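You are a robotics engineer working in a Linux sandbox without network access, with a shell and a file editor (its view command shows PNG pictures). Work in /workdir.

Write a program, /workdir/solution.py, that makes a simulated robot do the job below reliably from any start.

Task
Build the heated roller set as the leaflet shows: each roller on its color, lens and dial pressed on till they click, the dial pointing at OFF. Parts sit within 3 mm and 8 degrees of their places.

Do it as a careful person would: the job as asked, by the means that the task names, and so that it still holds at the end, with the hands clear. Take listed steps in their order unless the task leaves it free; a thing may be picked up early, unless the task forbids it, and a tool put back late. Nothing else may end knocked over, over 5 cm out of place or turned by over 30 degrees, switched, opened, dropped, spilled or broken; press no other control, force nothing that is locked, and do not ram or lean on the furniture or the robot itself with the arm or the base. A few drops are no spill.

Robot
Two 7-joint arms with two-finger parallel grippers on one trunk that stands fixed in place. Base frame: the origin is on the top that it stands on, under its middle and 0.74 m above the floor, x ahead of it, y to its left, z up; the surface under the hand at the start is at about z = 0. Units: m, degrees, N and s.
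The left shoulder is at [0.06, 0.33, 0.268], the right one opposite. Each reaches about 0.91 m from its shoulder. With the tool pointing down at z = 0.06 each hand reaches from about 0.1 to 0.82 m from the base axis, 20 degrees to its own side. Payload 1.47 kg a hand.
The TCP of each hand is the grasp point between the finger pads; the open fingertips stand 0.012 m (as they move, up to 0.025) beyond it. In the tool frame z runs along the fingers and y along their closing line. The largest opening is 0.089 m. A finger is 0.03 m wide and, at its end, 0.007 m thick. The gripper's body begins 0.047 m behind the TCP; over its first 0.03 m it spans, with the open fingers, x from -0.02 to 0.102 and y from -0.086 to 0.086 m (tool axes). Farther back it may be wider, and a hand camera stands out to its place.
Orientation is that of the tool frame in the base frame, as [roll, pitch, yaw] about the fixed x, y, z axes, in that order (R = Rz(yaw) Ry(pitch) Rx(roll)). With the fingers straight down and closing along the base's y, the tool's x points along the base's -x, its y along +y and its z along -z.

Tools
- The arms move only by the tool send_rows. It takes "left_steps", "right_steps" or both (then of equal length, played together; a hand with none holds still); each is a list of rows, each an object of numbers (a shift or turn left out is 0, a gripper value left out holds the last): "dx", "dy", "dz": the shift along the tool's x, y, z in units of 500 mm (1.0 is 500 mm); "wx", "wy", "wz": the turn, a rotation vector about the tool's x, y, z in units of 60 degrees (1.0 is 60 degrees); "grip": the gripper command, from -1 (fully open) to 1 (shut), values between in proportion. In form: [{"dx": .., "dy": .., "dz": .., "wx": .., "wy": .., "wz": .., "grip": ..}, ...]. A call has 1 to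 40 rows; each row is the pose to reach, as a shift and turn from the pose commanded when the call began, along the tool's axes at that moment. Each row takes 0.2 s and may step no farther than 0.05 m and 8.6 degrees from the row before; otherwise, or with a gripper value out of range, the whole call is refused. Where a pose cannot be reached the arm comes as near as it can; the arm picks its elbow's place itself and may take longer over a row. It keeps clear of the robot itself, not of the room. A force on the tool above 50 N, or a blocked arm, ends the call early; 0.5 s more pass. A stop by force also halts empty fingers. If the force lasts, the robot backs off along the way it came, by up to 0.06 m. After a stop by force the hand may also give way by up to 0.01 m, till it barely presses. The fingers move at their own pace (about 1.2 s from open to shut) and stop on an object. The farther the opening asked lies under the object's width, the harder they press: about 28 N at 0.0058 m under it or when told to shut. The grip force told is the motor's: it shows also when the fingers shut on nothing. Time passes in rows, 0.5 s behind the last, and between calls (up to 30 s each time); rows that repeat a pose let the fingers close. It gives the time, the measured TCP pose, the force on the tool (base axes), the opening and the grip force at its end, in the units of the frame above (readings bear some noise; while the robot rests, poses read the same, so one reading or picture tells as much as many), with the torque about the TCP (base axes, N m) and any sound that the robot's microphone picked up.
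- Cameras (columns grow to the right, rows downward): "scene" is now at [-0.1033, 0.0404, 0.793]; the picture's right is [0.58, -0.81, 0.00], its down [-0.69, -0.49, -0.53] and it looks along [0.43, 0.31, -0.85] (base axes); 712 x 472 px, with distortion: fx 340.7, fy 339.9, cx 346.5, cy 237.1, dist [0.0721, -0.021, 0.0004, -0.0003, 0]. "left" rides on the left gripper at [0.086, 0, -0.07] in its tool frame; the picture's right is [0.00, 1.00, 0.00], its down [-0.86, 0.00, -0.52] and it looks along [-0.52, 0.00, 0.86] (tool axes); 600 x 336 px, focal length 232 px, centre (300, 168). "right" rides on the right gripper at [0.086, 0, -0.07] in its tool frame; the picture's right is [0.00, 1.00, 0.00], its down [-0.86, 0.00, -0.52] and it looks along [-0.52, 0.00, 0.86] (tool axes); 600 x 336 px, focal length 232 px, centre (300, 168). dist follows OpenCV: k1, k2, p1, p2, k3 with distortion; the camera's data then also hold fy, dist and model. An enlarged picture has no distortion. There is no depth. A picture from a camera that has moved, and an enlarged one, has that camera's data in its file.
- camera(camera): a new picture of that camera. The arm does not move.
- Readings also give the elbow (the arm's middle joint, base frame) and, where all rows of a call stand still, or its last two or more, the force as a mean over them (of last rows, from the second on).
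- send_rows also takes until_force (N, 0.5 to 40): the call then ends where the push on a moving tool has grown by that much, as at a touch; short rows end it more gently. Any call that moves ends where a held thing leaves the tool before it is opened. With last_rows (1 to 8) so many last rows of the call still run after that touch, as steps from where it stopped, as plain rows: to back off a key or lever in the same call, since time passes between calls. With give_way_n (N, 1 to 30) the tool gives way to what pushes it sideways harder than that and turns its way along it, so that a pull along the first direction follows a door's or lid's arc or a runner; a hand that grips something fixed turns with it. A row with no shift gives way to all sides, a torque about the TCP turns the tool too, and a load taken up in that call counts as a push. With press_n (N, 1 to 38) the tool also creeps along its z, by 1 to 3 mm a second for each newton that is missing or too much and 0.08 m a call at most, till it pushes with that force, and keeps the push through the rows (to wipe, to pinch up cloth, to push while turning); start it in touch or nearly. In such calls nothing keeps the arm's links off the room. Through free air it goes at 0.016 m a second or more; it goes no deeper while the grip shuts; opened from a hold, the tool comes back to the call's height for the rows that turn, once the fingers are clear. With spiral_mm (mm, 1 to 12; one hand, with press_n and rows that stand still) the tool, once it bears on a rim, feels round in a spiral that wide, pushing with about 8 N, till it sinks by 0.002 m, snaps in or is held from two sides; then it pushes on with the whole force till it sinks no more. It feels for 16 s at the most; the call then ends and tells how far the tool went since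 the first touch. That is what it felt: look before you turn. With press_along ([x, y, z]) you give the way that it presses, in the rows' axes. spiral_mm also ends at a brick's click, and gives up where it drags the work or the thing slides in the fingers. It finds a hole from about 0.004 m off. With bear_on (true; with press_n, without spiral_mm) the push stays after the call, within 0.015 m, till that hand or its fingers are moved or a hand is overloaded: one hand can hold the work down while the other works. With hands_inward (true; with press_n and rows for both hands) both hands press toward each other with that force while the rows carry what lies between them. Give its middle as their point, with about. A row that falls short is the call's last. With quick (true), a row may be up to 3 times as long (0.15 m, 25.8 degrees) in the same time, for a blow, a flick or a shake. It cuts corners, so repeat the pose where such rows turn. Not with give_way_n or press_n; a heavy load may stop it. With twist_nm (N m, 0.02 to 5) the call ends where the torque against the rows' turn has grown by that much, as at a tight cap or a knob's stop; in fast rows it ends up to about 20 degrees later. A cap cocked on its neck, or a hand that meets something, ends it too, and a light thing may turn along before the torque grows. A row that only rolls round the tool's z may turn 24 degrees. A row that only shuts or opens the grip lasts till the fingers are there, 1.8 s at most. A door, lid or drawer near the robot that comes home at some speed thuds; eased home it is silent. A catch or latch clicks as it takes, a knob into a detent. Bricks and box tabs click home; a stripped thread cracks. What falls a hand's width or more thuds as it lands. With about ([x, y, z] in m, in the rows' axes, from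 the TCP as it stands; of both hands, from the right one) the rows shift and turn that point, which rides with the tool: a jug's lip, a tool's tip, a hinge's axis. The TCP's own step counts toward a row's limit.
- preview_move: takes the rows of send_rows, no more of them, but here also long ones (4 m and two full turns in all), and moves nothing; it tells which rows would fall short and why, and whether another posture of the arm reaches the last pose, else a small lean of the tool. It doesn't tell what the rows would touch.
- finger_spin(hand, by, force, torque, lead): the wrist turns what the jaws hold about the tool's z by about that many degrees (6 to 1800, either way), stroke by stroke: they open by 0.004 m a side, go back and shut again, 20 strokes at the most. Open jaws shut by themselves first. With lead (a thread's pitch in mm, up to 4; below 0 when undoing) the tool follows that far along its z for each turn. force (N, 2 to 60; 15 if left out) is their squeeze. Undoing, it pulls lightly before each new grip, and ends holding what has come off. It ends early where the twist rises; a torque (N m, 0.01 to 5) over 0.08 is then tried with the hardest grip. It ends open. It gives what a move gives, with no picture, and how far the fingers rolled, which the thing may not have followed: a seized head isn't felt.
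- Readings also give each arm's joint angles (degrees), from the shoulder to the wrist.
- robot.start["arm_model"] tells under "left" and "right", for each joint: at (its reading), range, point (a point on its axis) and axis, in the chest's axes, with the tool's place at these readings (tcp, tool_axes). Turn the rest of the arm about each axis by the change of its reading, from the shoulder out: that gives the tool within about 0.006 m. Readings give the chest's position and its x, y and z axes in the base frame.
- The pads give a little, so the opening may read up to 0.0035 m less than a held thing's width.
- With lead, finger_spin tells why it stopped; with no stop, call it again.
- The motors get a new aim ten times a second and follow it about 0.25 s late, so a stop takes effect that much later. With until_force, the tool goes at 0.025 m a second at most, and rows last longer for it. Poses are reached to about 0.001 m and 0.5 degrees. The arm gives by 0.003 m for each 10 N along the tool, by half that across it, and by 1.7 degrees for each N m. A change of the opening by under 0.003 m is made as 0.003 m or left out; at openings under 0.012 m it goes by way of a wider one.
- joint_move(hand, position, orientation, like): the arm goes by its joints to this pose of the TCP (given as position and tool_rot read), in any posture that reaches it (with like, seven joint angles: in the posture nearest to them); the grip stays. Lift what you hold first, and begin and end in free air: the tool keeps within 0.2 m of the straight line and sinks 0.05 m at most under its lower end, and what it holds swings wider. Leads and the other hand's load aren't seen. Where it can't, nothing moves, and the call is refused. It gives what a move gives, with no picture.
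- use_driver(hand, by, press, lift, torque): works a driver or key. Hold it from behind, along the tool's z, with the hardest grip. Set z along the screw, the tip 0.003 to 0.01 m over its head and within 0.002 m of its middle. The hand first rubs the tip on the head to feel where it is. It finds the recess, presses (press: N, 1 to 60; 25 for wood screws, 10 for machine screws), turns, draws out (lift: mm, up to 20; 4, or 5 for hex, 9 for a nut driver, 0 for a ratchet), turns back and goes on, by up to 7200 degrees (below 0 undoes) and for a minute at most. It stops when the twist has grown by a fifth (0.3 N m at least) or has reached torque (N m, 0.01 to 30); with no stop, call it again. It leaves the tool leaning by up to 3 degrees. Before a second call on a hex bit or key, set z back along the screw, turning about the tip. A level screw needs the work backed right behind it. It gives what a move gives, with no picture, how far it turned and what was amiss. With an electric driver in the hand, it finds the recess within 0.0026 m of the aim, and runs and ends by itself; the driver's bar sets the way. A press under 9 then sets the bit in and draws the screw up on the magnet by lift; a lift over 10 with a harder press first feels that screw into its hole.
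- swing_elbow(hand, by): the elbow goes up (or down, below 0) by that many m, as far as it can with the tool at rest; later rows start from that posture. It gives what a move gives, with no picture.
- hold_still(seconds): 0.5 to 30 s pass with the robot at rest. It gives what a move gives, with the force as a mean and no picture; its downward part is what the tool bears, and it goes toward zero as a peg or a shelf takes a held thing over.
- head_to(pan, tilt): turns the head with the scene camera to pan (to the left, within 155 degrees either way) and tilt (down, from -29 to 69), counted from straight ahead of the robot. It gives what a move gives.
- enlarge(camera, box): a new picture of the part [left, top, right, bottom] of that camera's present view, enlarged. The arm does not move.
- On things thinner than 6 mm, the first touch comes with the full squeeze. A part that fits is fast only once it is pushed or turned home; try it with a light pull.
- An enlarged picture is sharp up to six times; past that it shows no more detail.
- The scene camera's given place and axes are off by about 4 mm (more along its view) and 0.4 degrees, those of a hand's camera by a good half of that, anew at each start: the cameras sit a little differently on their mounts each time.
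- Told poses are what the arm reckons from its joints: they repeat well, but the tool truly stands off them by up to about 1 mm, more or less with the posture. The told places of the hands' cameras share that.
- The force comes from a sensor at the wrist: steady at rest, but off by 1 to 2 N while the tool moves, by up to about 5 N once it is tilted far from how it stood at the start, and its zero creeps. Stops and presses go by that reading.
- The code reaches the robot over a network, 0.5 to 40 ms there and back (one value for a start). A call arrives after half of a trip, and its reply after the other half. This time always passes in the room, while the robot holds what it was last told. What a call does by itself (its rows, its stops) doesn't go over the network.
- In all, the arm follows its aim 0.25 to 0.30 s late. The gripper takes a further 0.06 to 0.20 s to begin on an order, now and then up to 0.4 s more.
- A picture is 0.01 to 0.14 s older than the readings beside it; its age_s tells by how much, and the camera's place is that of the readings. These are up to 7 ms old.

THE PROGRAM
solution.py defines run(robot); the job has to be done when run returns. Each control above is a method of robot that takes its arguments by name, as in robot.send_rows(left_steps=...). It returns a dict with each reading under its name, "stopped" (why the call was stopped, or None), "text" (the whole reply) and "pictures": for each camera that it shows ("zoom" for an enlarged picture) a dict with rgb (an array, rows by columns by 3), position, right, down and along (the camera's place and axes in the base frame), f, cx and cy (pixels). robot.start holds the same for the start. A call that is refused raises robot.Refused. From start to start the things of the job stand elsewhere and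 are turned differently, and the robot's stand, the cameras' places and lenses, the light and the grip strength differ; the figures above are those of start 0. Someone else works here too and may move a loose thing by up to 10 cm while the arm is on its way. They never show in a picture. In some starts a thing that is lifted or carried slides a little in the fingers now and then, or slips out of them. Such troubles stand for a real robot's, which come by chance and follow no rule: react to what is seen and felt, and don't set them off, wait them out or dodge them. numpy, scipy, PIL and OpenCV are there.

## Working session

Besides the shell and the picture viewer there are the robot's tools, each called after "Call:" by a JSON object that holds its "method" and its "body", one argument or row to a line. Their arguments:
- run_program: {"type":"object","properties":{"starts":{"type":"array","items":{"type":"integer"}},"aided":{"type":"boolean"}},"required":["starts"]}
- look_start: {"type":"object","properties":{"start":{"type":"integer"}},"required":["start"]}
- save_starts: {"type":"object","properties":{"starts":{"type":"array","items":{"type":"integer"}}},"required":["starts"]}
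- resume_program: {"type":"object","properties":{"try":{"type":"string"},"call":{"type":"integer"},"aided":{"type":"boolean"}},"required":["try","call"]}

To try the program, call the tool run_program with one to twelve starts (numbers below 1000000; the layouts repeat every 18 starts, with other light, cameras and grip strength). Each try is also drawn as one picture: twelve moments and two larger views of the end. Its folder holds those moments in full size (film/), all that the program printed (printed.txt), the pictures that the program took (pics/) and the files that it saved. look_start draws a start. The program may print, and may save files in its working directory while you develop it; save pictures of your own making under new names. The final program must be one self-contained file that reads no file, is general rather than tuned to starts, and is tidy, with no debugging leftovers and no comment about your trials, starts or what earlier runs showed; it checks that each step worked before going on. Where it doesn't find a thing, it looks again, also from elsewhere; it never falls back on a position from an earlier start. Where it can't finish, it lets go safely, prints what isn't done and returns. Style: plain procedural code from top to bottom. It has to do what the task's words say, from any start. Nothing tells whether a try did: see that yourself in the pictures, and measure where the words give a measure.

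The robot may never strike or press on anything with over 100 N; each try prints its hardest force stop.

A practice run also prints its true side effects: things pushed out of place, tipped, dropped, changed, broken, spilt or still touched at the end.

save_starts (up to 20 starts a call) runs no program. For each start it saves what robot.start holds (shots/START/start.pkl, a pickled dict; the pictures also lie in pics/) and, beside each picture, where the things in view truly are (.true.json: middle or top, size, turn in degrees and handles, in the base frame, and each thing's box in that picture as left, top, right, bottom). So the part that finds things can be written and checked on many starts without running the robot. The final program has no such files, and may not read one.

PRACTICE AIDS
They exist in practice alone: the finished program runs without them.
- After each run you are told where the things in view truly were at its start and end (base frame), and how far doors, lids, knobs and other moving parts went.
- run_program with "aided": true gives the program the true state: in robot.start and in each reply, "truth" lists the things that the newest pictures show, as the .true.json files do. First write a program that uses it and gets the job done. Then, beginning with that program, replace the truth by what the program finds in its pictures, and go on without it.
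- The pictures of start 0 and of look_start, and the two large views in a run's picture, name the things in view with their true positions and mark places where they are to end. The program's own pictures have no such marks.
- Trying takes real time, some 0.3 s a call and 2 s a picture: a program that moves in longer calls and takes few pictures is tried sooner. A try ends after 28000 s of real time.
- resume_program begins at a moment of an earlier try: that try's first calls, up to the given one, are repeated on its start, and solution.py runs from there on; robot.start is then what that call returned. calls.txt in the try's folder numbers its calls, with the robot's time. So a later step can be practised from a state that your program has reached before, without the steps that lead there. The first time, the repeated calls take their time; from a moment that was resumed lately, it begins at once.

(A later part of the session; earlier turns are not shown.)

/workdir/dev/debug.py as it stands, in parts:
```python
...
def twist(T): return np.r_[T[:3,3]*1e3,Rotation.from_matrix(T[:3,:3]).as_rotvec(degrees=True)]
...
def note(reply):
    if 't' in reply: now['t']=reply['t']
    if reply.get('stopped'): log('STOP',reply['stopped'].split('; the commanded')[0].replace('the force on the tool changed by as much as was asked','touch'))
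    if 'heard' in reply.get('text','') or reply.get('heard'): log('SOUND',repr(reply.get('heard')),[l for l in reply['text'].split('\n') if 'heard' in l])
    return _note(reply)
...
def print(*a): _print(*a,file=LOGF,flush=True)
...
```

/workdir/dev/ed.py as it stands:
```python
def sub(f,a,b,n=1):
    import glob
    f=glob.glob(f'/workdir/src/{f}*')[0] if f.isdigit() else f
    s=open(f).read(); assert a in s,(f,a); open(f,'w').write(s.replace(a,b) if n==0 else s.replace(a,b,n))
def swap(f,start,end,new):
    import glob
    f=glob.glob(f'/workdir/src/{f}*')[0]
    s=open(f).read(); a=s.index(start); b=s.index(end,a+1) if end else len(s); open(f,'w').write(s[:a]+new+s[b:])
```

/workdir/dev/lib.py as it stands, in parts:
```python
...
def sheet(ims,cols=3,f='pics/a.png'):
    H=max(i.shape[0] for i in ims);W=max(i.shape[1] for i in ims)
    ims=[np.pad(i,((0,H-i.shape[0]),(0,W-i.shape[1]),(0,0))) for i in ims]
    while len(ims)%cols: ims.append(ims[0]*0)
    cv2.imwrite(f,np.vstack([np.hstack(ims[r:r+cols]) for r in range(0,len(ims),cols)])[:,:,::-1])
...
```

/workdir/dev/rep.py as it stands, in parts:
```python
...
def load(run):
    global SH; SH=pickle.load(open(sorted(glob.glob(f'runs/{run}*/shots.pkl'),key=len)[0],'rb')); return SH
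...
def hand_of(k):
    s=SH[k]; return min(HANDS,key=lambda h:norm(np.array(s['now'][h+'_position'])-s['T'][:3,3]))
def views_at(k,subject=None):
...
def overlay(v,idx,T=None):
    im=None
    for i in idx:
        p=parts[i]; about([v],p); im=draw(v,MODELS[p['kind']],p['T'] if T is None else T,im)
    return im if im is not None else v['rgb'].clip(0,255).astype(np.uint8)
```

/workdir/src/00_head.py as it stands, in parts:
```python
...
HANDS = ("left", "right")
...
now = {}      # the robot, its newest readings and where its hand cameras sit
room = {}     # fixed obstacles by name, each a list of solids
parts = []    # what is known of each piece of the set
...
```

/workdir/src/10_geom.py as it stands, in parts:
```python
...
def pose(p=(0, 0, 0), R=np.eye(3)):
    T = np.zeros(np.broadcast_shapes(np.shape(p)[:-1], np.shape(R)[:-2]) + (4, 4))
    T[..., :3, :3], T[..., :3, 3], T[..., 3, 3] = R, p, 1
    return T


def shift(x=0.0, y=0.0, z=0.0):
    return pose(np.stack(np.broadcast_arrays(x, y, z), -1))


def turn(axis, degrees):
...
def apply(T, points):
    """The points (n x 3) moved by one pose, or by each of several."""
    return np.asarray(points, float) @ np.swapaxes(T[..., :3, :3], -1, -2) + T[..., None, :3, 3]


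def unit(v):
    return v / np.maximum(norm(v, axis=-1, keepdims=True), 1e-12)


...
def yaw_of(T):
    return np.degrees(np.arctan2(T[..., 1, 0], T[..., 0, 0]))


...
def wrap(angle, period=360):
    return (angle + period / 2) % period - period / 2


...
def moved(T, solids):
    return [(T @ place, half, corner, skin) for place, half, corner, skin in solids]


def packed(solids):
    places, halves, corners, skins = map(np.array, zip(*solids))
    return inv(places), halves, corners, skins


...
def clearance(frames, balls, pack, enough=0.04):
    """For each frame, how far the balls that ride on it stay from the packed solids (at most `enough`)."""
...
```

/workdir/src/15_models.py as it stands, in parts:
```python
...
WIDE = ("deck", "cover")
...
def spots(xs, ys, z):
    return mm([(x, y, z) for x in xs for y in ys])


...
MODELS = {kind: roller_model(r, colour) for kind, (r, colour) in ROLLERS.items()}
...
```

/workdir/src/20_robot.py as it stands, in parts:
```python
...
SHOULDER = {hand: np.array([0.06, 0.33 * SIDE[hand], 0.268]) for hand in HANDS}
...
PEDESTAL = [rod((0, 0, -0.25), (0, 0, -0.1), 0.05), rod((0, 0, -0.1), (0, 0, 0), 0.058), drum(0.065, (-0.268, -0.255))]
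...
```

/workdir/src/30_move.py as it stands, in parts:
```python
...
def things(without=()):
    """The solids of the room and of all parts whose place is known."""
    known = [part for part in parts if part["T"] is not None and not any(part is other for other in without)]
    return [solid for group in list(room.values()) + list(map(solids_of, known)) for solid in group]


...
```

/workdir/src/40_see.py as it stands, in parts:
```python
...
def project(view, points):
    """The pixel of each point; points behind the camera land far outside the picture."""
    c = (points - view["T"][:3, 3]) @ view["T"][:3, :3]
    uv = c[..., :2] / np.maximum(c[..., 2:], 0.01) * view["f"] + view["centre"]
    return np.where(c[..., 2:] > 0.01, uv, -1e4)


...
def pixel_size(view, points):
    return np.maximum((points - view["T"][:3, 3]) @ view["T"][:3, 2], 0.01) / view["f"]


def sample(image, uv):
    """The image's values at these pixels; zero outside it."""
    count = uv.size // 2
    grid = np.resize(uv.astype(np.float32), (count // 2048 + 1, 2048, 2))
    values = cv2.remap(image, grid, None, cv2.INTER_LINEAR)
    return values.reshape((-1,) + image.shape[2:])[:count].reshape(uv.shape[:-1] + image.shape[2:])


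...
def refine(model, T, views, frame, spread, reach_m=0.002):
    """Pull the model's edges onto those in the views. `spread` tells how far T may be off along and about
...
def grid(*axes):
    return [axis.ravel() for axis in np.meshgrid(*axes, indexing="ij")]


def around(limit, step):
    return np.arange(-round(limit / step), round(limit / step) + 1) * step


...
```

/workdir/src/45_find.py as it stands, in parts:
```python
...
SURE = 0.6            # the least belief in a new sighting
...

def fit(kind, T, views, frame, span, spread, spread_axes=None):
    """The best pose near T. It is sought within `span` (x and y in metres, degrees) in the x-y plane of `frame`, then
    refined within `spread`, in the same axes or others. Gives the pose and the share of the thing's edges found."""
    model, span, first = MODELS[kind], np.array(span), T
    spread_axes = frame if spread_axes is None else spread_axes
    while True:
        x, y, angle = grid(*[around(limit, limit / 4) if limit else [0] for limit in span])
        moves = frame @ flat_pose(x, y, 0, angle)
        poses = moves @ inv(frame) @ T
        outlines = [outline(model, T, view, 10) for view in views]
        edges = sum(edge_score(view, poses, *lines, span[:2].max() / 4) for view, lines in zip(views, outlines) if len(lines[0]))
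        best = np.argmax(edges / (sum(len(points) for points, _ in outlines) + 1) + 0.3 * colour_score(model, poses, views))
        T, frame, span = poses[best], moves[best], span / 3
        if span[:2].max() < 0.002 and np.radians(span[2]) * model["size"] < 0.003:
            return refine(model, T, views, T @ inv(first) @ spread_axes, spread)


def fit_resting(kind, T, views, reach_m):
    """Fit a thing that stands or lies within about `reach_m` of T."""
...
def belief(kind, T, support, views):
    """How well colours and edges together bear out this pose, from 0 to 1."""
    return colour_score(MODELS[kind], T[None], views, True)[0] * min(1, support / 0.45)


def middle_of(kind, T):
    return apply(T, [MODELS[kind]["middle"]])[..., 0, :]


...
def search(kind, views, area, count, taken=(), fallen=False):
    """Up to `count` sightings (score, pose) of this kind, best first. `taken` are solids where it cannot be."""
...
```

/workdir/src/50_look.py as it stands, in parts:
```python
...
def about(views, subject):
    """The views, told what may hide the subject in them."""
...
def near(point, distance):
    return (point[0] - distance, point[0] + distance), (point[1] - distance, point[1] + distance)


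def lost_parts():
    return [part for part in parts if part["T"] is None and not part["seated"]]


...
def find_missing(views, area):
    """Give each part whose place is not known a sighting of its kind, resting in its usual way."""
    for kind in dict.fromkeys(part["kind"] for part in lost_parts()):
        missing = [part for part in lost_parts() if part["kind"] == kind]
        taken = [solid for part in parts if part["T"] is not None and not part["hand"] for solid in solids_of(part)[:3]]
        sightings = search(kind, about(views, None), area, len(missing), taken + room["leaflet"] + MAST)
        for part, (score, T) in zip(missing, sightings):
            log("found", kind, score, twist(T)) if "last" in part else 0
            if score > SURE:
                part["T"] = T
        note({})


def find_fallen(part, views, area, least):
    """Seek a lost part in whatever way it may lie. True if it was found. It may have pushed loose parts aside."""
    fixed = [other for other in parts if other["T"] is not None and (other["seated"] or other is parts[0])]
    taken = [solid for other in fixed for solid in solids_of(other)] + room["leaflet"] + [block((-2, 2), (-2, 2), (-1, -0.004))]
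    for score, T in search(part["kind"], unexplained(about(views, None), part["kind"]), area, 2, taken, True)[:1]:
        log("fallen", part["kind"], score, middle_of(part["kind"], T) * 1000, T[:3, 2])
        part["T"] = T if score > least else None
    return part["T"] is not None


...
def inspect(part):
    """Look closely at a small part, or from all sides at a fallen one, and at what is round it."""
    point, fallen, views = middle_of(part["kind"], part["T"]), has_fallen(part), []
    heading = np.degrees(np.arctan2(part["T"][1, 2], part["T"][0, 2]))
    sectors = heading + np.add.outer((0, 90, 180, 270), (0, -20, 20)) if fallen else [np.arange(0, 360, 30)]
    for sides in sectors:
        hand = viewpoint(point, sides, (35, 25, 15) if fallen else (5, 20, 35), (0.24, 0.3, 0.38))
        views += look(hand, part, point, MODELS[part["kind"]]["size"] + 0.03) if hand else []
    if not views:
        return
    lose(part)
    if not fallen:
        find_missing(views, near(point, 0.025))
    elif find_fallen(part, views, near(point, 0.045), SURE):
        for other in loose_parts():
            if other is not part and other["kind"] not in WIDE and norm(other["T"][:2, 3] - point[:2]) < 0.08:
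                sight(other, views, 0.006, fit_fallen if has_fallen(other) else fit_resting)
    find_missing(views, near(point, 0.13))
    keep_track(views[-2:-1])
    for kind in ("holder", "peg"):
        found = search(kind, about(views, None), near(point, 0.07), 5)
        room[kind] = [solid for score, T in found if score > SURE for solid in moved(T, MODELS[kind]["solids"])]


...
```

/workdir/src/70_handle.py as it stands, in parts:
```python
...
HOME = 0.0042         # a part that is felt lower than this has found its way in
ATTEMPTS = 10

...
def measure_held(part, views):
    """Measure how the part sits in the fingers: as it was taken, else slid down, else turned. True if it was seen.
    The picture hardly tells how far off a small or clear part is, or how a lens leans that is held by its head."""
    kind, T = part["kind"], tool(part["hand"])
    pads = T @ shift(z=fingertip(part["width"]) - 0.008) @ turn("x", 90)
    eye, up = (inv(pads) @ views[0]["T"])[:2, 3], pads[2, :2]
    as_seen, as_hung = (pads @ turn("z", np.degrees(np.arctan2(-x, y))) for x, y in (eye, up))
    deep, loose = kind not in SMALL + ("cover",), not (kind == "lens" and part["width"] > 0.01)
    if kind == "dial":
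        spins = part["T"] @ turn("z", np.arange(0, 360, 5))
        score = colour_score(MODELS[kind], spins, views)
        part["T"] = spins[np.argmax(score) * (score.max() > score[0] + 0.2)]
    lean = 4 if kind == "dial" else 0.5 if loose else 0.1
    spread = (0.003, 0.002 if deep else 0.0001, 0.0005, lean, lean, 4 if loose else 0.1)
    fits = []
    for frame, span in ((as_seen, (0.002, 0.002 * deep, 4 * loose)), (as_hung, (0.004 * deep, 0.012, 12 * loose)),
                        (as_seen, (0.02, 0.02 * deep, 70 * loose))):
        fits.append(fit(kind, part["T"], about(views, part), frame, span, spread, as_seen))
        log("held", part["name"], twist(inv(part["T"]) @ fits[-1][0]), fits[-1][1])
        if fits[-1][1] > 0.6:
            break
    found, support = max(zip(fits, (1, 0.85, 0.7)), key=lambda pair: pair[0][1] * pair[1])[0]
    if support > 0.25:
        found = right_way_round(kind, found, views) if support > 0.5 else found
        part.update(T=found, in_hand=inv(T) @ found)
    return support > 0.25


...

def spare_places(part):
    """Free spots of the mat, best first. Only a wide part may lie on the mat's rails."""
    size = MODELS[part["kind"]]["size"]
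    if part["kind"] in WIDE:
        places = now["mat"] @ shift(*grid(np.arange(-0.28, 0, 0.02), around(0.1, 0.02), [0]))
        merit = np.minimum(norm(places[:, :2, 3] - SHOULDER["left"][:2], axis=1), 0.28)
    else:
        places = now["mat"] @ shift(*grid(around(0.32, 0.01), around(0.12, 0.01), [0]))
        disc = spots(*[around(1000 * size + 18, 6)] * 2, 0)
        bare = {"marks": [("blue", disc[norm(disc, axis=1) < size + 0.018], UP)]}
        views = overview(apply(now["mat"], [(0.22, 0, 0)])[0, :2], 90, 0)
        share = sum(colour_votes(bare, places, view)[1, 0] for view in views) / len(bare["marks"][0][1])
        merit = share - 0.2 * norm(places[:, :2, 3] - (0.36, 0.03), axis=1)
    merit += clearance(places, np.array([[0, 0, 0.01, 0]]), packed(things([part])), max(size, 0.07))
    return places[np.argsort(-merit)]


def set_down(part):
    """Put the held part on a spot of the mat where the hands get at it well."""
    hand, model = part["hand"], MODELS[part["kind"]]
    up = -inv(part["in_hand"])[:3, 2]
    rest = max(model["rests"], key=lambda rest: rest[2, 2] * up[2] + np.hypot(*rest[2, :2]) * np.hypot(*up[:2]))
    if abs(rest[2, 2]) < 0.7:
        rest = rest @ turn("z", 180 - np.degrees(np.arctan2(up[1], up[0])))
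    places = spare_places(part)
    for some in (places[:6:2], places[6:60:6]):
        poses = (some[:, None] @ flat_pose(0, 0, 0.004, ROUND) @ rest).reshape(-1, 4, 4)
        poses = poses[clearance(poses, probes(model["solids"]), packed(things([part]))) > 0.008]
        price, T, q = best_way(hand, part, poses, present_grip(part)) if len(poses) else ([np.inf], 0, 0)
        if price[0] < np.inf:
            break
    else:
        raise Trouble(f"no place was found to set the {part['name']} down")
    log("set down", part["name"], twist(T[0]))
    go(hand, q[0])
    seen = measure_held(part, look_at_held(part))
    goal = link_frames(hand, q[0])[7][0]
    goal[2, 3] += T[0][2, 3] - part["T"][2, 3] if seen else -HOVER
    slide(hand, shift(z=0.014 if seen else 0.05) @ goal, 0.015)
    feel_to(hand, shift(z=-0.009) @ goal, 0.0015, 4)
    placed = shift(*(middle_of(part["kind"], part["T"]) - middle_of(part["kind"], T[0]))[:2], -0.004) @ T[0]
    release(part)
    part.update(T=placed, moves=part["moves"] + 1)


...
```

View /workdir/pics/a.png

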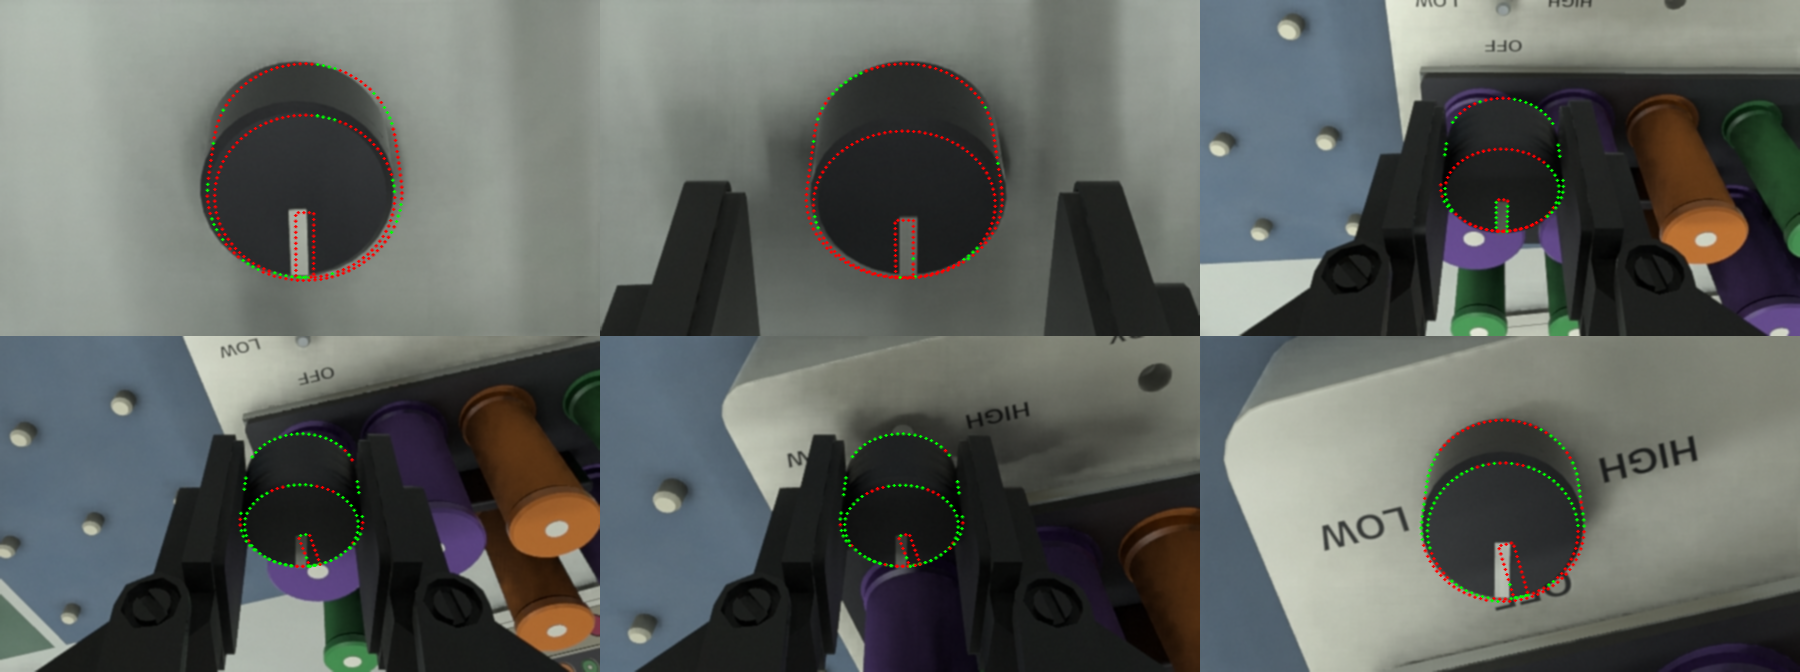

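```bash
cd /workdir && grep -v -E "STOP stopped in row .*touch|heater \[" runs/034_start16/log.txt | cut -c1-150 | awk '/DROP small/{f=1} /Stopped/{print; exit} f' | head -120; head -30 runs/034_start16/log.txt | cut -c1-150
```

```text
    [724] DROP small roller 0.5198 [450.21 211.69 160.21]
the small roller is no longer between the fingers
    [729] found small 0.1971 [219.65 122.23   0.01  -0.    -0.     0.01]
    [732] found small 0.2256 [456.88 141.36  -0.01   0.    -0.    -0.02]
    [732] fallen small 0.9017 [453.99 158.74   9.73] [-0.08 -1.    0.03]
    [741] joint_move off [ 34.44  13.49 -11.57 110.98   2.5   67.65  -3.  ] [ 30.3  13.4  -7.  110.9   1.2  67.7  -1.8]
    [750] fallen small 0.954 [454.87 160.85  11.04] [ 0.08  1.   -0.  ]
    [776] joint_move off [ 29.32   8.15   1.53 118.12  -9.48  62.62 -39.  ] [ 23.1   8.2   7.9 118.2 -10.5  62.6 -38.2]
    [780] fallen small 0.956 [455.03 160.84  11.24] [ 0.08  1.   -0.  ]
    [780] plan small roller left 100 214 [ 99.  11. -74. 133.  16.  45. -81.] [-14.48  -0.    11.9    0.    90.     0.  ]
    [802] sight small roller [ 0.04  0.08 -0.09  0.27 -0.04  0.  ] 0.6721 0.8724
    [804] sight small roller [-0.09 -0.52 -0.05 -0.11  0.01 -0.  ] 0.6575 0.8701
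    [808] closed 0.0221 0.0212 [0.3, -0.1, -0.3]
    [811] held small roller [ 0.15  0.04  0.11 -0.35 -0.02 -0.  ] 0.7841
    [811] meeting 128.8584 [ 37.  49.  -2.  69.  22. 151.  63.] [ 59. -41.  -2. 139.   3.  52.  -9.]
    [817] held small roller [ 0.5  -0.08  0.41  0.16 -0.3   0.01] 0.7371
    [822] offered [-0.7  -0.32  0.64 -0.03  0.22  0.  ] 0.5968
    [823] offered [-0.45  0.27 -0.26 -0.26  0.12  0.  ] 0.7432
the fingers were stopped on their way to the small roller
    [828] held small roller [ 1.   -0.02 -0.5   0.21 -0.25  0.01] 0.7657
    [828] meeting 100.0764 [ 22.  39.   2.  87.  36. 137.  75.] [ 47. -41.  -9. 145.  37.  51. -69.]
    [835] held small roller [ 0.03  0.07  0.    0.1  -0.04  0.01] 0.7614
    [839] offered [ 0.14 -0.08  0.8  -0.08 -0.18  0.  ] 0.6406
    [840] offered [-0.13  0.   -0.42 -0.13  0.22  0.  ] 0.7532
    [845] closed 0.0221 0.023 [0.5, 0.0, 0.8]
    [855] STOP stopped (right hand): the held thing left the tool
    [855] SOUND 'thud, thud' ['heard: thud, thud']
    [855] joint_move off [ 57.95  35.88  -1.71  70.9    0.94  73.39 -33.  ] [ 50.6  -6.2  -0.4 116.   22.   53.6 -54.4]
    [855] STOP stopped (right hand): the held thing left the tool
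    [855] SOUND 'thud, thud' ['heard: thud, thud']
the small roller is no longer between the fingers
    [859] check small roller [ 0.07 -3.23  0.   -0.   -0.   -0.02] 0.2963 0.27
    [859] found small 0.1241 [ 320.07 -135.47    0.     -0.     -0.      0.  ]
    [863] check small roller [ 3.85 -2.31  0.    0.01  0.01  0.  ] 0.2421 0.1958
    [863] found small 0.1596 [ 315.39 -126.66   -0.02   -0.      0.     -0.01]
    [863] fallen small 0.9349 [ 302.35 -146.6    10.68] [-0.75 -0.63  0.19]
    [880] fallen small 0.9667 [ 304.12 -146.52   11.99] [-0.73 -0.69 -0.01]
    [913] fallen small 0.9667 [ 304.14 -146.59   11.97] [-0.72 -0.69 -0.  ]
    [913] plan small roller left 400 698 [  22.   25.   46.  113.  -23.   52. -147.] [ -9.91 -11.    31.   -69.28  69.28 -69.28]
    [939] sight small roller [ 0.13 -0.26 -0.46  0.76  0.21  0.  ] 0.5 0.7794
    [940] sight small roller [ 0.41 -1.06 -0.27 -0.76 -0.2  -0.  ] 0.561 0.7836
    [945] closed 0.0619 0.062 [0.0, -0.3, -0.2]
    [948] held small roller [ 1.59  2.67  0.09 -0.02 -0.15 -2.92] 0.751
    [956] set down small roller [365.91  40.28  15.85 -14.47  88.98   9.33]
    [962] held small roller [0.26 0.32 0.08 0.09 0.06 3.04] 0.8223
    [990] fallen small 0.9569 [403.51  29.66  10.36] [ 0.93  0.36 -0.01]
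    [990] plan small roller left 100 248 [ 94.   8. -52. 131.  10.  45.  57.] [-14.48   0.    11.9  127.28  -0.   127.28]
    [1010] sight small roller [-0.02 -0.2   0.29 -0.25  0.05 -0.  ] 0.759 0.7827
    [1012] sight small roller [ 0.06  0.53  0.23  0.28 -0.06  0.  ] 0.75 0.8029
the fingers were stopped on their way to the small roller
    [1034] fallen small 0.9759 [403.83  29.68  10.7 ] [ 0.93  0.36 -0.  ]
    [1034] plan small roller left 800 960 [  64.    8.  -25.  128.    5.   45. -123.] [-14.48  -0.    43.     0.    90.     0.  ]
    [1053] sight small roller [ 0.08  0.54 -0.28  0.76 -0.1   0.  ] 0.6308 0.7836
    [1055] sight small roller [-0.14 -0.87  0.22 -0.75  0.06 -0.  ] 0.8 0.8714
    [1059] closed 0.0221 0.0212 [-0.2, 0.0, 0.8]
    [1062] held small roller [-0.1  -0.03 -0.1  -0.03 -0.1   0.  ] 0.8779
    [1070] set down small roller [ 297.82   26.17   15.86 -101.     41.81  101.02]
    [1076] held small roller [-0.09  0.02 -0.16 -0.04  0.    0.  ] 0.8246
    [1102] fallen small 0.9121 [275.08  48.05  10.59] [-0.71  0.7  -0.02]
    [1102] plan small roller left 1200 1333 [118. -33. -66. 150. -40.  51.  39.] [-14.48  -0.    43.     0.    90.     0.  ]
    [1122] sight small roller [ 0.01 -0.1   0.11  0.08 -0.02  0.  ] 0.6719 0.7794
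    [1124] sight small roller [-0.16 -0.56  0.23 -0.11 -0.01 -0.  ] 0.7711 0.8701
    [1128] closed 0.0221 0.0212 [0.6, 0.5, 1.5]
    [1131] held small roller [ 1.13 -0.02 -0.05  0.22 -3.65 -0.01] 0.9022
    [1139] set down small roller [374.01  16.41  15.88 -35.45  84.87  35.18]
    [1146] held small roller [-0.04  0.   -0.07  0.06 -0.08 -0.  ] 0.8811
    [1170] joint_move off [113.74  14.36 -66.54 121.46   2.65  57.36 -69.  ] [109.8  12.5 -62.3 121.5   0.4  57.4 -67.3]
    [1174] fallen small 0.9466 [395.72  38.22  11.33] [ 0.67  0.74 -0.  ]
    [1174] plan small roller left 100 182 [-13.   8.  57. 131. -10.  44. -81.] [-14.48  -0.    11.9    0.    90.     0.  ]
    [1195] sight small roller [ 0.11  0.2  -0.66 -0.05  0.02 -0.  ] 0.623 0.8719
    [1197] sight small roller [ 0.15 -0.06 -0.19 -0.    0.02 -0.  ] 0.7671 0.8701
the fingers were stopped on their way to the small roller
Stopped: the small roller could not be seated
    [25] plan deck left 0 281 [-52. -33.   4. 164.   5.  50. -81.] [ 20.     0.    32.67 180.     0.     0.  ]
    [52] sight deck [-1.21 -0.23  2.7   0.26  0.55  0.02] 0.9016 0.9447
    [53] sight deck [ 0.33  0.07  0.42  0.11 -0.06 -0.05] 0.855 0.9294
    [58] closed 0.0061 0.006 [0.3, 0.0, -0.1]
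    [62] STOP stopped (left hand): the held thing left the tool
    [62] STOP stopped (left hand): the held thing left the tool
the deck is no longer between the fingers
    [66] check deck [ 0.77  1.79 -0.62 -0.1  -0.06 -0.13] 0.2698 0.0677
    [66] found deck 0.1211 [179.78 465.35  -0.01   0.3   -0.27  61.02]
    [71] check deck [ 0.77  2.12 -0.76  0.36 -0.39 -0.12] 0.287 0.0681
    [71] found deck 0.1368 [179.89 465.39  -0.43   0.31  -0.26  62.78]
    [71] fallen deck 0.945 [236.74 463.58  37.52] [-0.13  0.21  0.97]
    [94] fallen deck 0.9424 [236.73 463.7   37.48] [-0.12  0.21  0.97]
    [140] fallen deck 0.9424 [236.82 463.83  37.67] [-0.13  0.21  0.97]
    [140] plan deck left 0 292 [-66. -42.  11. 166.  22.  64.  51.] [ 20.     0.    32.67 180.     0.     0.  ]
    [174] sight deck [ 0.23 -0.14  0.62 -0.06 -0.01  0.05] 0.79 0.904
    [176] sight deck [ 0.13  0.4  -0.13  0.03 -0.11  0.01] 0.8022 0.9308
    [180] closed 0.0061 0.006 [0.0, 0.1, -0.1]
    [189] held deck [ 0.33 -0.   -0.02 -0.12  0.04  0.01] 0.8776
    [189] heater [-0.31 -0.14 -0.05 -0.04 -0.04 -0.05] 0.784
    [192] held deck [ 0.02  0.03  0.01 -0.04  0.02 -0.02] 0.8526
    [194] held deck [ 0.01 -0.01  0.03 -0.07  0.02  0.02] 0.8889
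    [202] STOP stopped in row 8 (left hand): touch
    [204] lowered -0.0003 [0.1, -0.2, -0.5] [0.06, -0.03, -0.01]
    [208] heater [-0.19  0.45 -0.11  0.05 -0.01 -0.04] 0.8938
    [208] check deck [ 0.18 -0.    0.13 -0.11 -0.08 -0.01] 0.9192 0.9291
    [208] plan large roller left 0 109 [-37.  11.  74. 126. -13.  51.  75.] [  0.     0.    61.34 180.     0.     0.  ]
    [214] sight large roller [-0.18  0.85  0.01 -0.01  0.01  0.24] 0.6702 0.9141
    [215] sight large roller [ 0.39  0.76 -0.12 -0.   -0.   -0.31] 0.7073 0.8422
    [220] closed 0.0347 0.035 [-0.1, 0.1, 0.2]
```

```bash
cd /workdir && export OMP_NUM_THREADS=1 OPENBLAS_NUM_THREADS=1 && grep -B2 "fingers were stopped" runs/034_start16/log.txt | cut -c1-150; awk '$2>822 && $2<829 || $2>1011 && $2<1019 || $2>1196 && $2<1203' runs/034_start16/calls.txt | cut -c1-220; cat > /tmp/t.py <<'E'
exec(open('dev/rep.py').read())
load('034_start16')
ims=[]
for t in (822,823,828,1010,1012,1195,1197,1100,1170):
    k=min((k for k,s in enumerate(SH) if s['shot']['f']<240 and 't' in s['now']),key=lambda k:abs(SH[k]['now']['t']-t))
    v=views_at(k,9); im=overlay(v[0],[9] if parts[9]['T'] is not None else [])
    for s in room.get('peg',[]): 
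        uv=project(v[0],s[0][:3,3]); cv2.circle(im,tuple(uv.astype(int)),3,(255,255,0),-1)
    ims.append(im); print(t,k)
sheet(ims,3)
E
python /tmp/t.py
```

```text
    [822] offered [-0.7  -0.32  0.64 -0.03  0.22  0.  ] 0.5968
    [823] offered [-0.45  0.27 -0.26 -0.26  0.12  0.  ] 0.7432
the fingers were stopped on their way to the small roller
--
    [1012] sight small roller [ 0.06  0.53  0.23  0.28 -0.06  0.  ] 0.75 0.8029
    [1015] STOP stopped in row 6 (left hand): touch
the fingers were stopped on their way to the small roller
--
    [1197] sight small roller [ 0.15 -0.06 -0.19 -0.    0.02 -0.  ] 0.7671 0.8701
    [1200] STOP stopped in row 7 (left hand): touch
the fingers were stopped on their way to the small roller
543 823.4 s send_rows
544 823.5 s camera
545 824.3 s send_rows
546 826.3 s send_rows
547 828.0 s send_rows
548 828.1 s camera
549 828.1 s enlarge
663 1012.0 s send_rows
664 1012.0 s camera
665 1012.9 s send_rows
666 1014.7 s send_rows
667 1017.1 s send_rows
668 1018.6 s joint_move
781 1196.9 s send_rows
782 1196.9 s camera
783 1197.8 s send_rows
784 1199.7 s send_rows
785 1202.1 s send_rows
822 156
823 157
828 158
1010 197
1012 198
1195 237
1197 238
1100 220
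1170 233
```

View /workdir/pics/a.png

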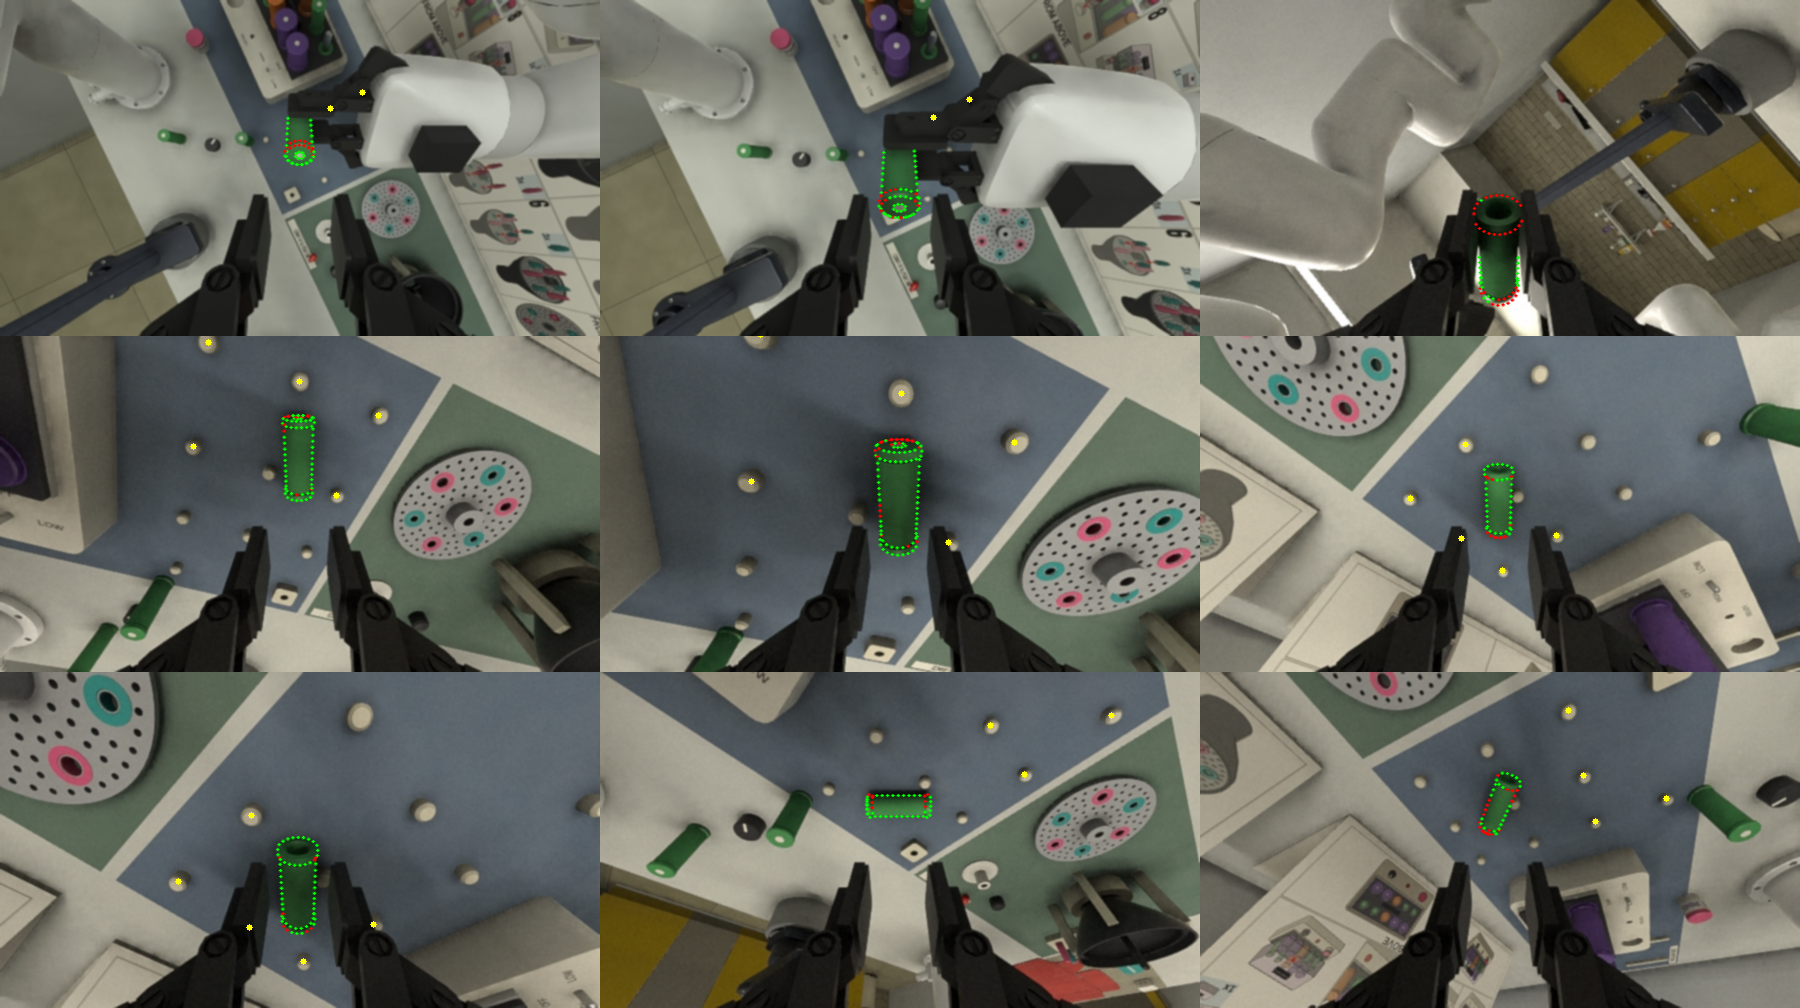

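```bash
cd /workdir && export OMP_NUM_THREADS=1 OPENBLAS_NUM_THREADS=1 && cat > /tmp/t.py <<'E'
exec(open('dev/rep.py').read())
for run in sorted(glob.glob('runs/0[23][0349]_*/shots.pkl')):
    S=pickle.load(open(run,'rb'))
    if 'mat' in S[-1]['now']: print(run[5:16],twist(S[-1]['now']['mat'])[[0,1,5]].round(),end='; ')
print()
load('034_start16')
def group(t0,t1): return [k for k,s in enumerate(SH) if s['shot']['f']<240 and t0<s['now'].get('t',0)<=t1+0.5 and k+1<len(SH) and SH[k+1]['shot']['f']>240][-4:]
for t0,t1 in ((965,990),(1150,1174),(1080,1102),(885,913)):
    ks=group(t0,t1); V=[v for k in ks for v in views_at(k)]; point=middle_of('small',parts[9]['T']); print(ks,point)
    for top in ('pale','grey','not blue'):
        MODELS['peg']['marks'][0]=(top,)+MODELS['peg']['marks'][0][1:]; t=time.process_time()
        f=search('peg',about(V,None),near(point,0.06),8)
        print('  ',top,round(time.process_time()-t),[(round(s,2),)+tuple(((inv(now['mat'])@T)[:2,3]*1e3).round().astype(int).tolist()) for s,T in f if s>0.3])
E
python /tmp/t.py | sed 's/np.float64//g'
```

```text
020_start2/ [345. 199. -90.]; 023_start2/ [345. 199. -90.]; 029_start0/ [345. 299. -90.]; 029_start1/ [295. 349. -90.]; 029_start12 [245. 300. -90.]; 029_start2/ [345. 199. -90.]; 030_start0/ [345. 299. -90.]; 030_start10 [345. 249. -90.]; 030_start4/ [345. 301. -90.]; 030_start5/ [342. 300. -90.]; 030_start6/ [345. 298. -90.]; 030_start7/ [345. 249. -90.]; 030_start8/ [295. 149. -90.]; 030_start9/ [246. 297. -90.]; 033_start11 [345. 197. -90.]; 033_start13 [345. 299. -90.]; 034_start14 [345. 150. -90.]; 034_start16 [345. 298. -90.]; 
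[189, 191, 193, 195] [0.396 0.049 0.012]
   pale 1 [((0.99), 189, 108), ((0.99), 189, 36), ((0.99), 313, 108), ((0.98), 251, 108), ((0.97), 313, 36), ((0.8), 251, 36)]
   grey 1 [((0.99), 189, 108), ((0.99), 189, 36), ((0.99), 313, 108), ((0.98), 251, 108), ((0.97), 313, 36), ((0.8), 251, 36)]
   not blue 1 [((0.99), 189, 108), ((0.99), 189, 36), ((0.99), 313, 108), ((0.98), 251, 108), ((0.97), 313, 36), ((0.8), 251, 36), ((0.37), 263, 90), ((0.35), 259, 85)]
[229, 231, 233, 235] [0.396 0.038 0.012]
   pale 1 [((0.99), 251, 108), ((0.99), 313, 108), ((0.98), 313, 36), ((0.95), 251, 36)]
   grey 1 [((0.99), 251, 108), ((0.99), 313, 108), ((0.98), 313, 36), ((0.94), 251, 36)]
   not blue 1 [((0.99), 251, 108), ((0.99), 313, 108), ((0.98), 313, 36), ((0.94), 251, 36), ((0.68), 273, 29), ((0.54), 236, 67), ((0.53), 245, 72), ((0.47), 283, 38)]
[214, 216, 218, 220] [0.275 0.048 0.012]
   pale 1 [((0.99), 189, -108), ((0.99), 189, -37), ((0.99), 313, -36), ((0.96), 251, -36), ((0.52), 304, -117), ((0.43), 304, -99)]
   grey 1 [((0.99), 189, -108), ((0.99), 189, -37), ((0.99), 313, -36), ((0.96), 251, -36), ((0.52), 304, -117), ((0.43), 304, -99)]
   not blue 1 [((0.99), 189, -108), ((0.99), 189, -37), ((0.99), 313, -36), ((0.96), 251, -36), ((0.59), 226, -82), ((0.52), 304, -117), ((0.51), 230, -92), ((0.43), 304, -99)]
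[174, 176, 178, 180] [ 0.304 -0.147  0.012]
   pale 1 []
   grey 1 []
   not blue 1 []
```

```bash
cd /workdir && export OMP_NUM_THREADS=1 OPENBLAS_NUM_THREADS=1 && python - <<'E'
exec(open('dev/ed.py').read())
sub('50','near(point, 0.07), 5)','near(point, 0.07), 9)')
sub('45','''            return refine(model, T, views, T @ inv(first) @ spread_axes, spread)
''','''            break
    T, support = refine(model, T, views, T @ inv(first) @ spread_axes, spread)
    spin = pointer_offset(T, views) if kind == "dial" else 0
    if abs(spin) > 5:
        return refine(model, T @ turn("z", spin), views, T @ inv(first) @ spread_axes, spread)
    return T, support
''')
sub('45','''def fit(kind, T, views, frame''','''def pointer_offset(T, views):
    """How far the dial's pointer, the brightest line on its top, is turned from where this pose has it."""
    angles = np.arange(-180, 180, 3)
    lines, contrast = apply(T @ turn("z", angles), spots((0,), (4.5, 6.5, 8.5, 10.5), 17)), np.zeros(len(angles))
    for view in views:
        if T[:3, 2] @ unit(view["T"][:3, 3] - lines[0, 0]) > 0.2:
            light = sample(view["rgb"], project(view, lines)).min((1, 2)) + 10
            contrast += (light / np.median(light) - 1) / pixel_size(view, lines[0, 0])
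    peak = contrast > max(contrast.max() / 2, 0.35 / min(pixel_size(view, lines[0, 0]) for view in views))
    best = angles[np.argmax(contrast)]
    offsets = wrap(angles[peak] - best)
    return wrap(best + offsets.mean()) if len(offsets) and np.abs(offsets).max() < 25 else 0


def fit(kind, T, views, frame''')
swap('70','''    if kind == "dial":
        spins = part["T"]''','''    lean = 4 if kind''','')
swap('70','def spare_places(part):','def set_down','''def spare_places(part):
    """Free spots, best first: for a wide part on the mat's rails, else on the bare table before and behind the mat."""
    size = MODELS[part["kind"]]["size"]
    if part["kind"] in WIDE:
        places = now["mat"] @ shift(*grid(np.arange(-0.28, 0, 0.02), around(0.1, 0.02), [0]))
        merit = np.minimum(norm(places[:, :2, 3] - SHOULDER["left"][:2], axis=1), 0.28)
    else:
        places = now["mat"] @ shift(*grid(np.arange(-0.1, 0.35, 0.02), (-0.21, -0.19, 0.19, 0.21, 0.23), [0]))
        places = places[places[:, 0, 3] > 0.12]
        merit = -0.08 * norm(places[:, :2, 3] - (0.36, 0.0), axis=1)
    pedestals = [solid for hand in HANDS for solid in moved(pose(SHOULDER[hand]), PEDESTAL)]
    merit += clearance(places, np.array([[0, 0, 0.01, 0]]), packed(things([part]) + pedestals), max(size, 0.09))
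    return places[np.argsort(-merit)]


''')
sub('70','"""Put the held part on a spot of the mat where the hands get at it well."""','"""Put the held part on a spot where the hands get at it well."""')
sub('70','ATTEMPTS = 10','ATTEMPTS = 15')
sub('50','''def find_fallen(''','''def find_heater(views):
    """Seek the heater round where it was. Once it is placed, the parts on it are known to hide its posts."""
    heater = parts[0]
    for _, T in search("heater", about(views, None), near(heater["last"][:2, 3], 0.15), 1, room["leaflet"]):
        heater["T"] = T if T[:2, 0] @ heater["last"][:2, 0] > 0 else T @ turn("z", 180)
        note({})
        T, support = fit_resting("heater", heater["T"], about(views, heater), 0.005)
        log("found heater", twist(T), belief("heater", T, support, views))
        heater["T"] = T if belief("heater", T, support, views) > SURE else None
        note({})


def find_fallen(''')
sub('50','''    for kind in dict.fromkeys(part["kind"] for part in lost_parts()):
        missing''','''    if parts[0]["T"] is None and "last" in parts[0]:
        find_heater(views)
    for kind in dict.fromkeys(part["kind"] for part in lost_parts() if part is not parts[0] or "last" not in part):
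        missing''')
E
cat > /tmp/t.py <<'E'
exec(open('dev/rep.py').read())
def log(*a): pass
for run in sys.argv[1:]:
    load(run); out=[]
    for k in range(len(SH)):
        s=SH[k]; p=s['parts'][12]
        if s['shot']['f']<240 and p['T'] is not None and k+1<len(SH) and SH[k+1]['shot']['f']>240 and s['parts'][11]['seated'] and not s['parts'][12]['seated']:
            v=views_at(k,12); p=parts[12]; T0=p['T'].copy(); res=[]
            for d in (0,17,-120):
                p['T']=T0@turn('z',d)
                if p['hand']==hand_of(k): measure_held(p,v); T=p['T']
                else: T,_=fit_resting('dial',p['T'],about(v,p),0.004)
                res.append(round(yaw_of(inv(T0)@T),1))
            out.append((k,'H' if p['hand'] else '',[float(r) for r in res]))
    print(run,out,flush=True)
E
(python /tmp/t.py 029_start1 029_start2 030_start0 030_start10 030_start4 > /tmp/a.txt 2>&1 &) ; python /tmp/t.py 030_start5 030_start6 030_start7 034_start14 034_start16; sleep 10; cat /tmp/a.txt
```

```text
030_start5 [(76, '', [1.8, 1.8, 1.9]), (78, '', [3.0, 5.4, 3.3]), (80, '', [0.3, 2.3, -132.7]), (82, 'H', [-0.3, 16.6, -120.7]), (84, 'H', [0.1, 17.1, -119.8]), (86, '', [-2.1, -2.2, -2.2])]
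030_start6 [(78, '', [-8.6, -8.1, -8.6]), (80, '', [-0.4, -0.4, -0.4]), (82, '', [-0.1, -0.1, -0.1]), (84, 'H', [-0.7, -1.0, -0.7]), (86, 'H', [0.0, -0.1, 0.0]), (88, '', [0.2, 0.2, 0.1])]
030_start7 [(76, '', [1.5, 1.6, 1.7]), (78, '', [-0.1, -0.1, -0.1]), (80, '', [0.1, 0.1, 0.1]), (82, 'H', [-0.0, -0.2, -0.0]), (84, 'H', [-0.1, -0.0, -0.1]), (86, '', [-0.2, -0.2, -0.3])]
034_start14 [(208, '', [-8.0, -6.2, -8.0]), (210, '', [-0.0, 0.1, -0.1]), (212, '', [-0.3, -0.2, -0.2]), (215, '', [-3.2, -3.1, -3.6]), (217, '', [1.7, 1.8, 1.7]), (219, '', [-0.1, -0.0, -0.0]), (221, 'H', [-0.2, -0.3, -0.2]), (223, 'H', [-15.6, -15.4, -15.6]), (225, 'H', [-15.6, -15.3, -15.6]), (227, '', [-15.6, -15.6, -15.5])]
034_start16 [(251, '', [-6.2, -5.2, -6.0]), (253, '', [-1.1, -1.1, -1.1]), (255, '', [0.2, 0.2, 0.2]), (258, '', [-9.3, -7.4, -8.9]), (260, '', [0.5, 0.5, 0.4]), (262, '', [0.1, 0.1, 0.1]), (264, 'H', [0.1, 0.3, 0.1]), (266, 'H', [0.0, 0.2, 0.1]), (268, '', [1.7, 1.6, 1.1])]
029_start1 [(76, '', [-7.0, -6.5, -6.9]), (78, '', [1.2, 1.3, 1.3]), (80, '', [0.6, 0.8, 1.0]), (82, 'H', [6.6, 5.0, 6.6]), (84, 'H', [0.4, 4.9, 4.9]), (86, '', [-0.8, -0.8, -0.8])]
029_start2 [(76, '', [-8.3, -6.6, -8.4]), (78, '', [0.5, 0.5, 0.5]), (80, '', [0.2, 0.6, 0.5]), (82, 'H', [0.0, 0.5, 0.3]), (84, 'H', [-0.1, 0.3, 0.2]), (86, '', [-0.8, -0.4, -0.7])]
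030_start0 [(79, '', [-8.7, -8.0, -8.7]), (81, '', [-0.3, -0.3, -0.5]), (83, '', [-0.1, -0.1, -0.3]), (85, 'H', [2.6, 3.5, 3.1]), (87, 'H', [0.7, 0.5, 0.3]), (89, 'H', [2.1, 3.1, 3.2]), (91, 'H', [0.9, 1.0, 1.0]), (94, 'H', [0.0, -0.2, 0.1]), (96, '', [1.5, 1.6, 1.1]), (98, '', [0.5, 0.5, 0.5]), (100, '', [0.2, 0.1, 0.1]), (102, 'H', [-0.2, -0.1, -0.2]), (104, 'H', [0.1, 17.3, -119.7]), (106, '', [-0.2, -0.2, -0.2])]
030_start10 [(76, '', [-6.0, -5.5, -5.9]), (79, '', [-0.3, -0.1, -0.1]), (81, '', [0.1, 0.1, 0.0]), (83, 'H', [-0.1, -0.3, -0.2]), (85, 'H', [0.2, 0.5, 1.0]), (87, '', [0.1, 0.1, -0.0])]
030_start4 [(77, '', [1.9, 1.9, 2.1]), (79, '', [-0.2, -0.1, -0.1]), (81, '', [-0.0, -0.0, -0.0]), (83, 'H', [0.0, 0.1, 0.0]), (85, 'H', [-0.1, 0.1, -0.0]), (87, 'H', [0.2, 0.4, 0.2]), (89, 'H', [-0.1, 0.1, -0.1]), (91, 'H', [0.2, 0.4, 0.1]), (93, 'H', [-0.1, -0.1, -0.1]), (95, 'H', [0.1, 0.3, 0.1]), (97, 'H', [-0.0, 0.1, -0.1]), (100, 'H', [0.1, 0.1, 0.0]), (102, '', [-0.1, -0.0, -0.0]), (104, '', [-0.3, -0.3, -0.4]), (106, '', [-0.2, -0.2, -0.2]), (108, 'H', [0.9, 1.2, 0.9]), (110, 'H', [-0.1, -0.2, -0.1]), (112, '', [-0.3, -0.2, -0.2])]
```

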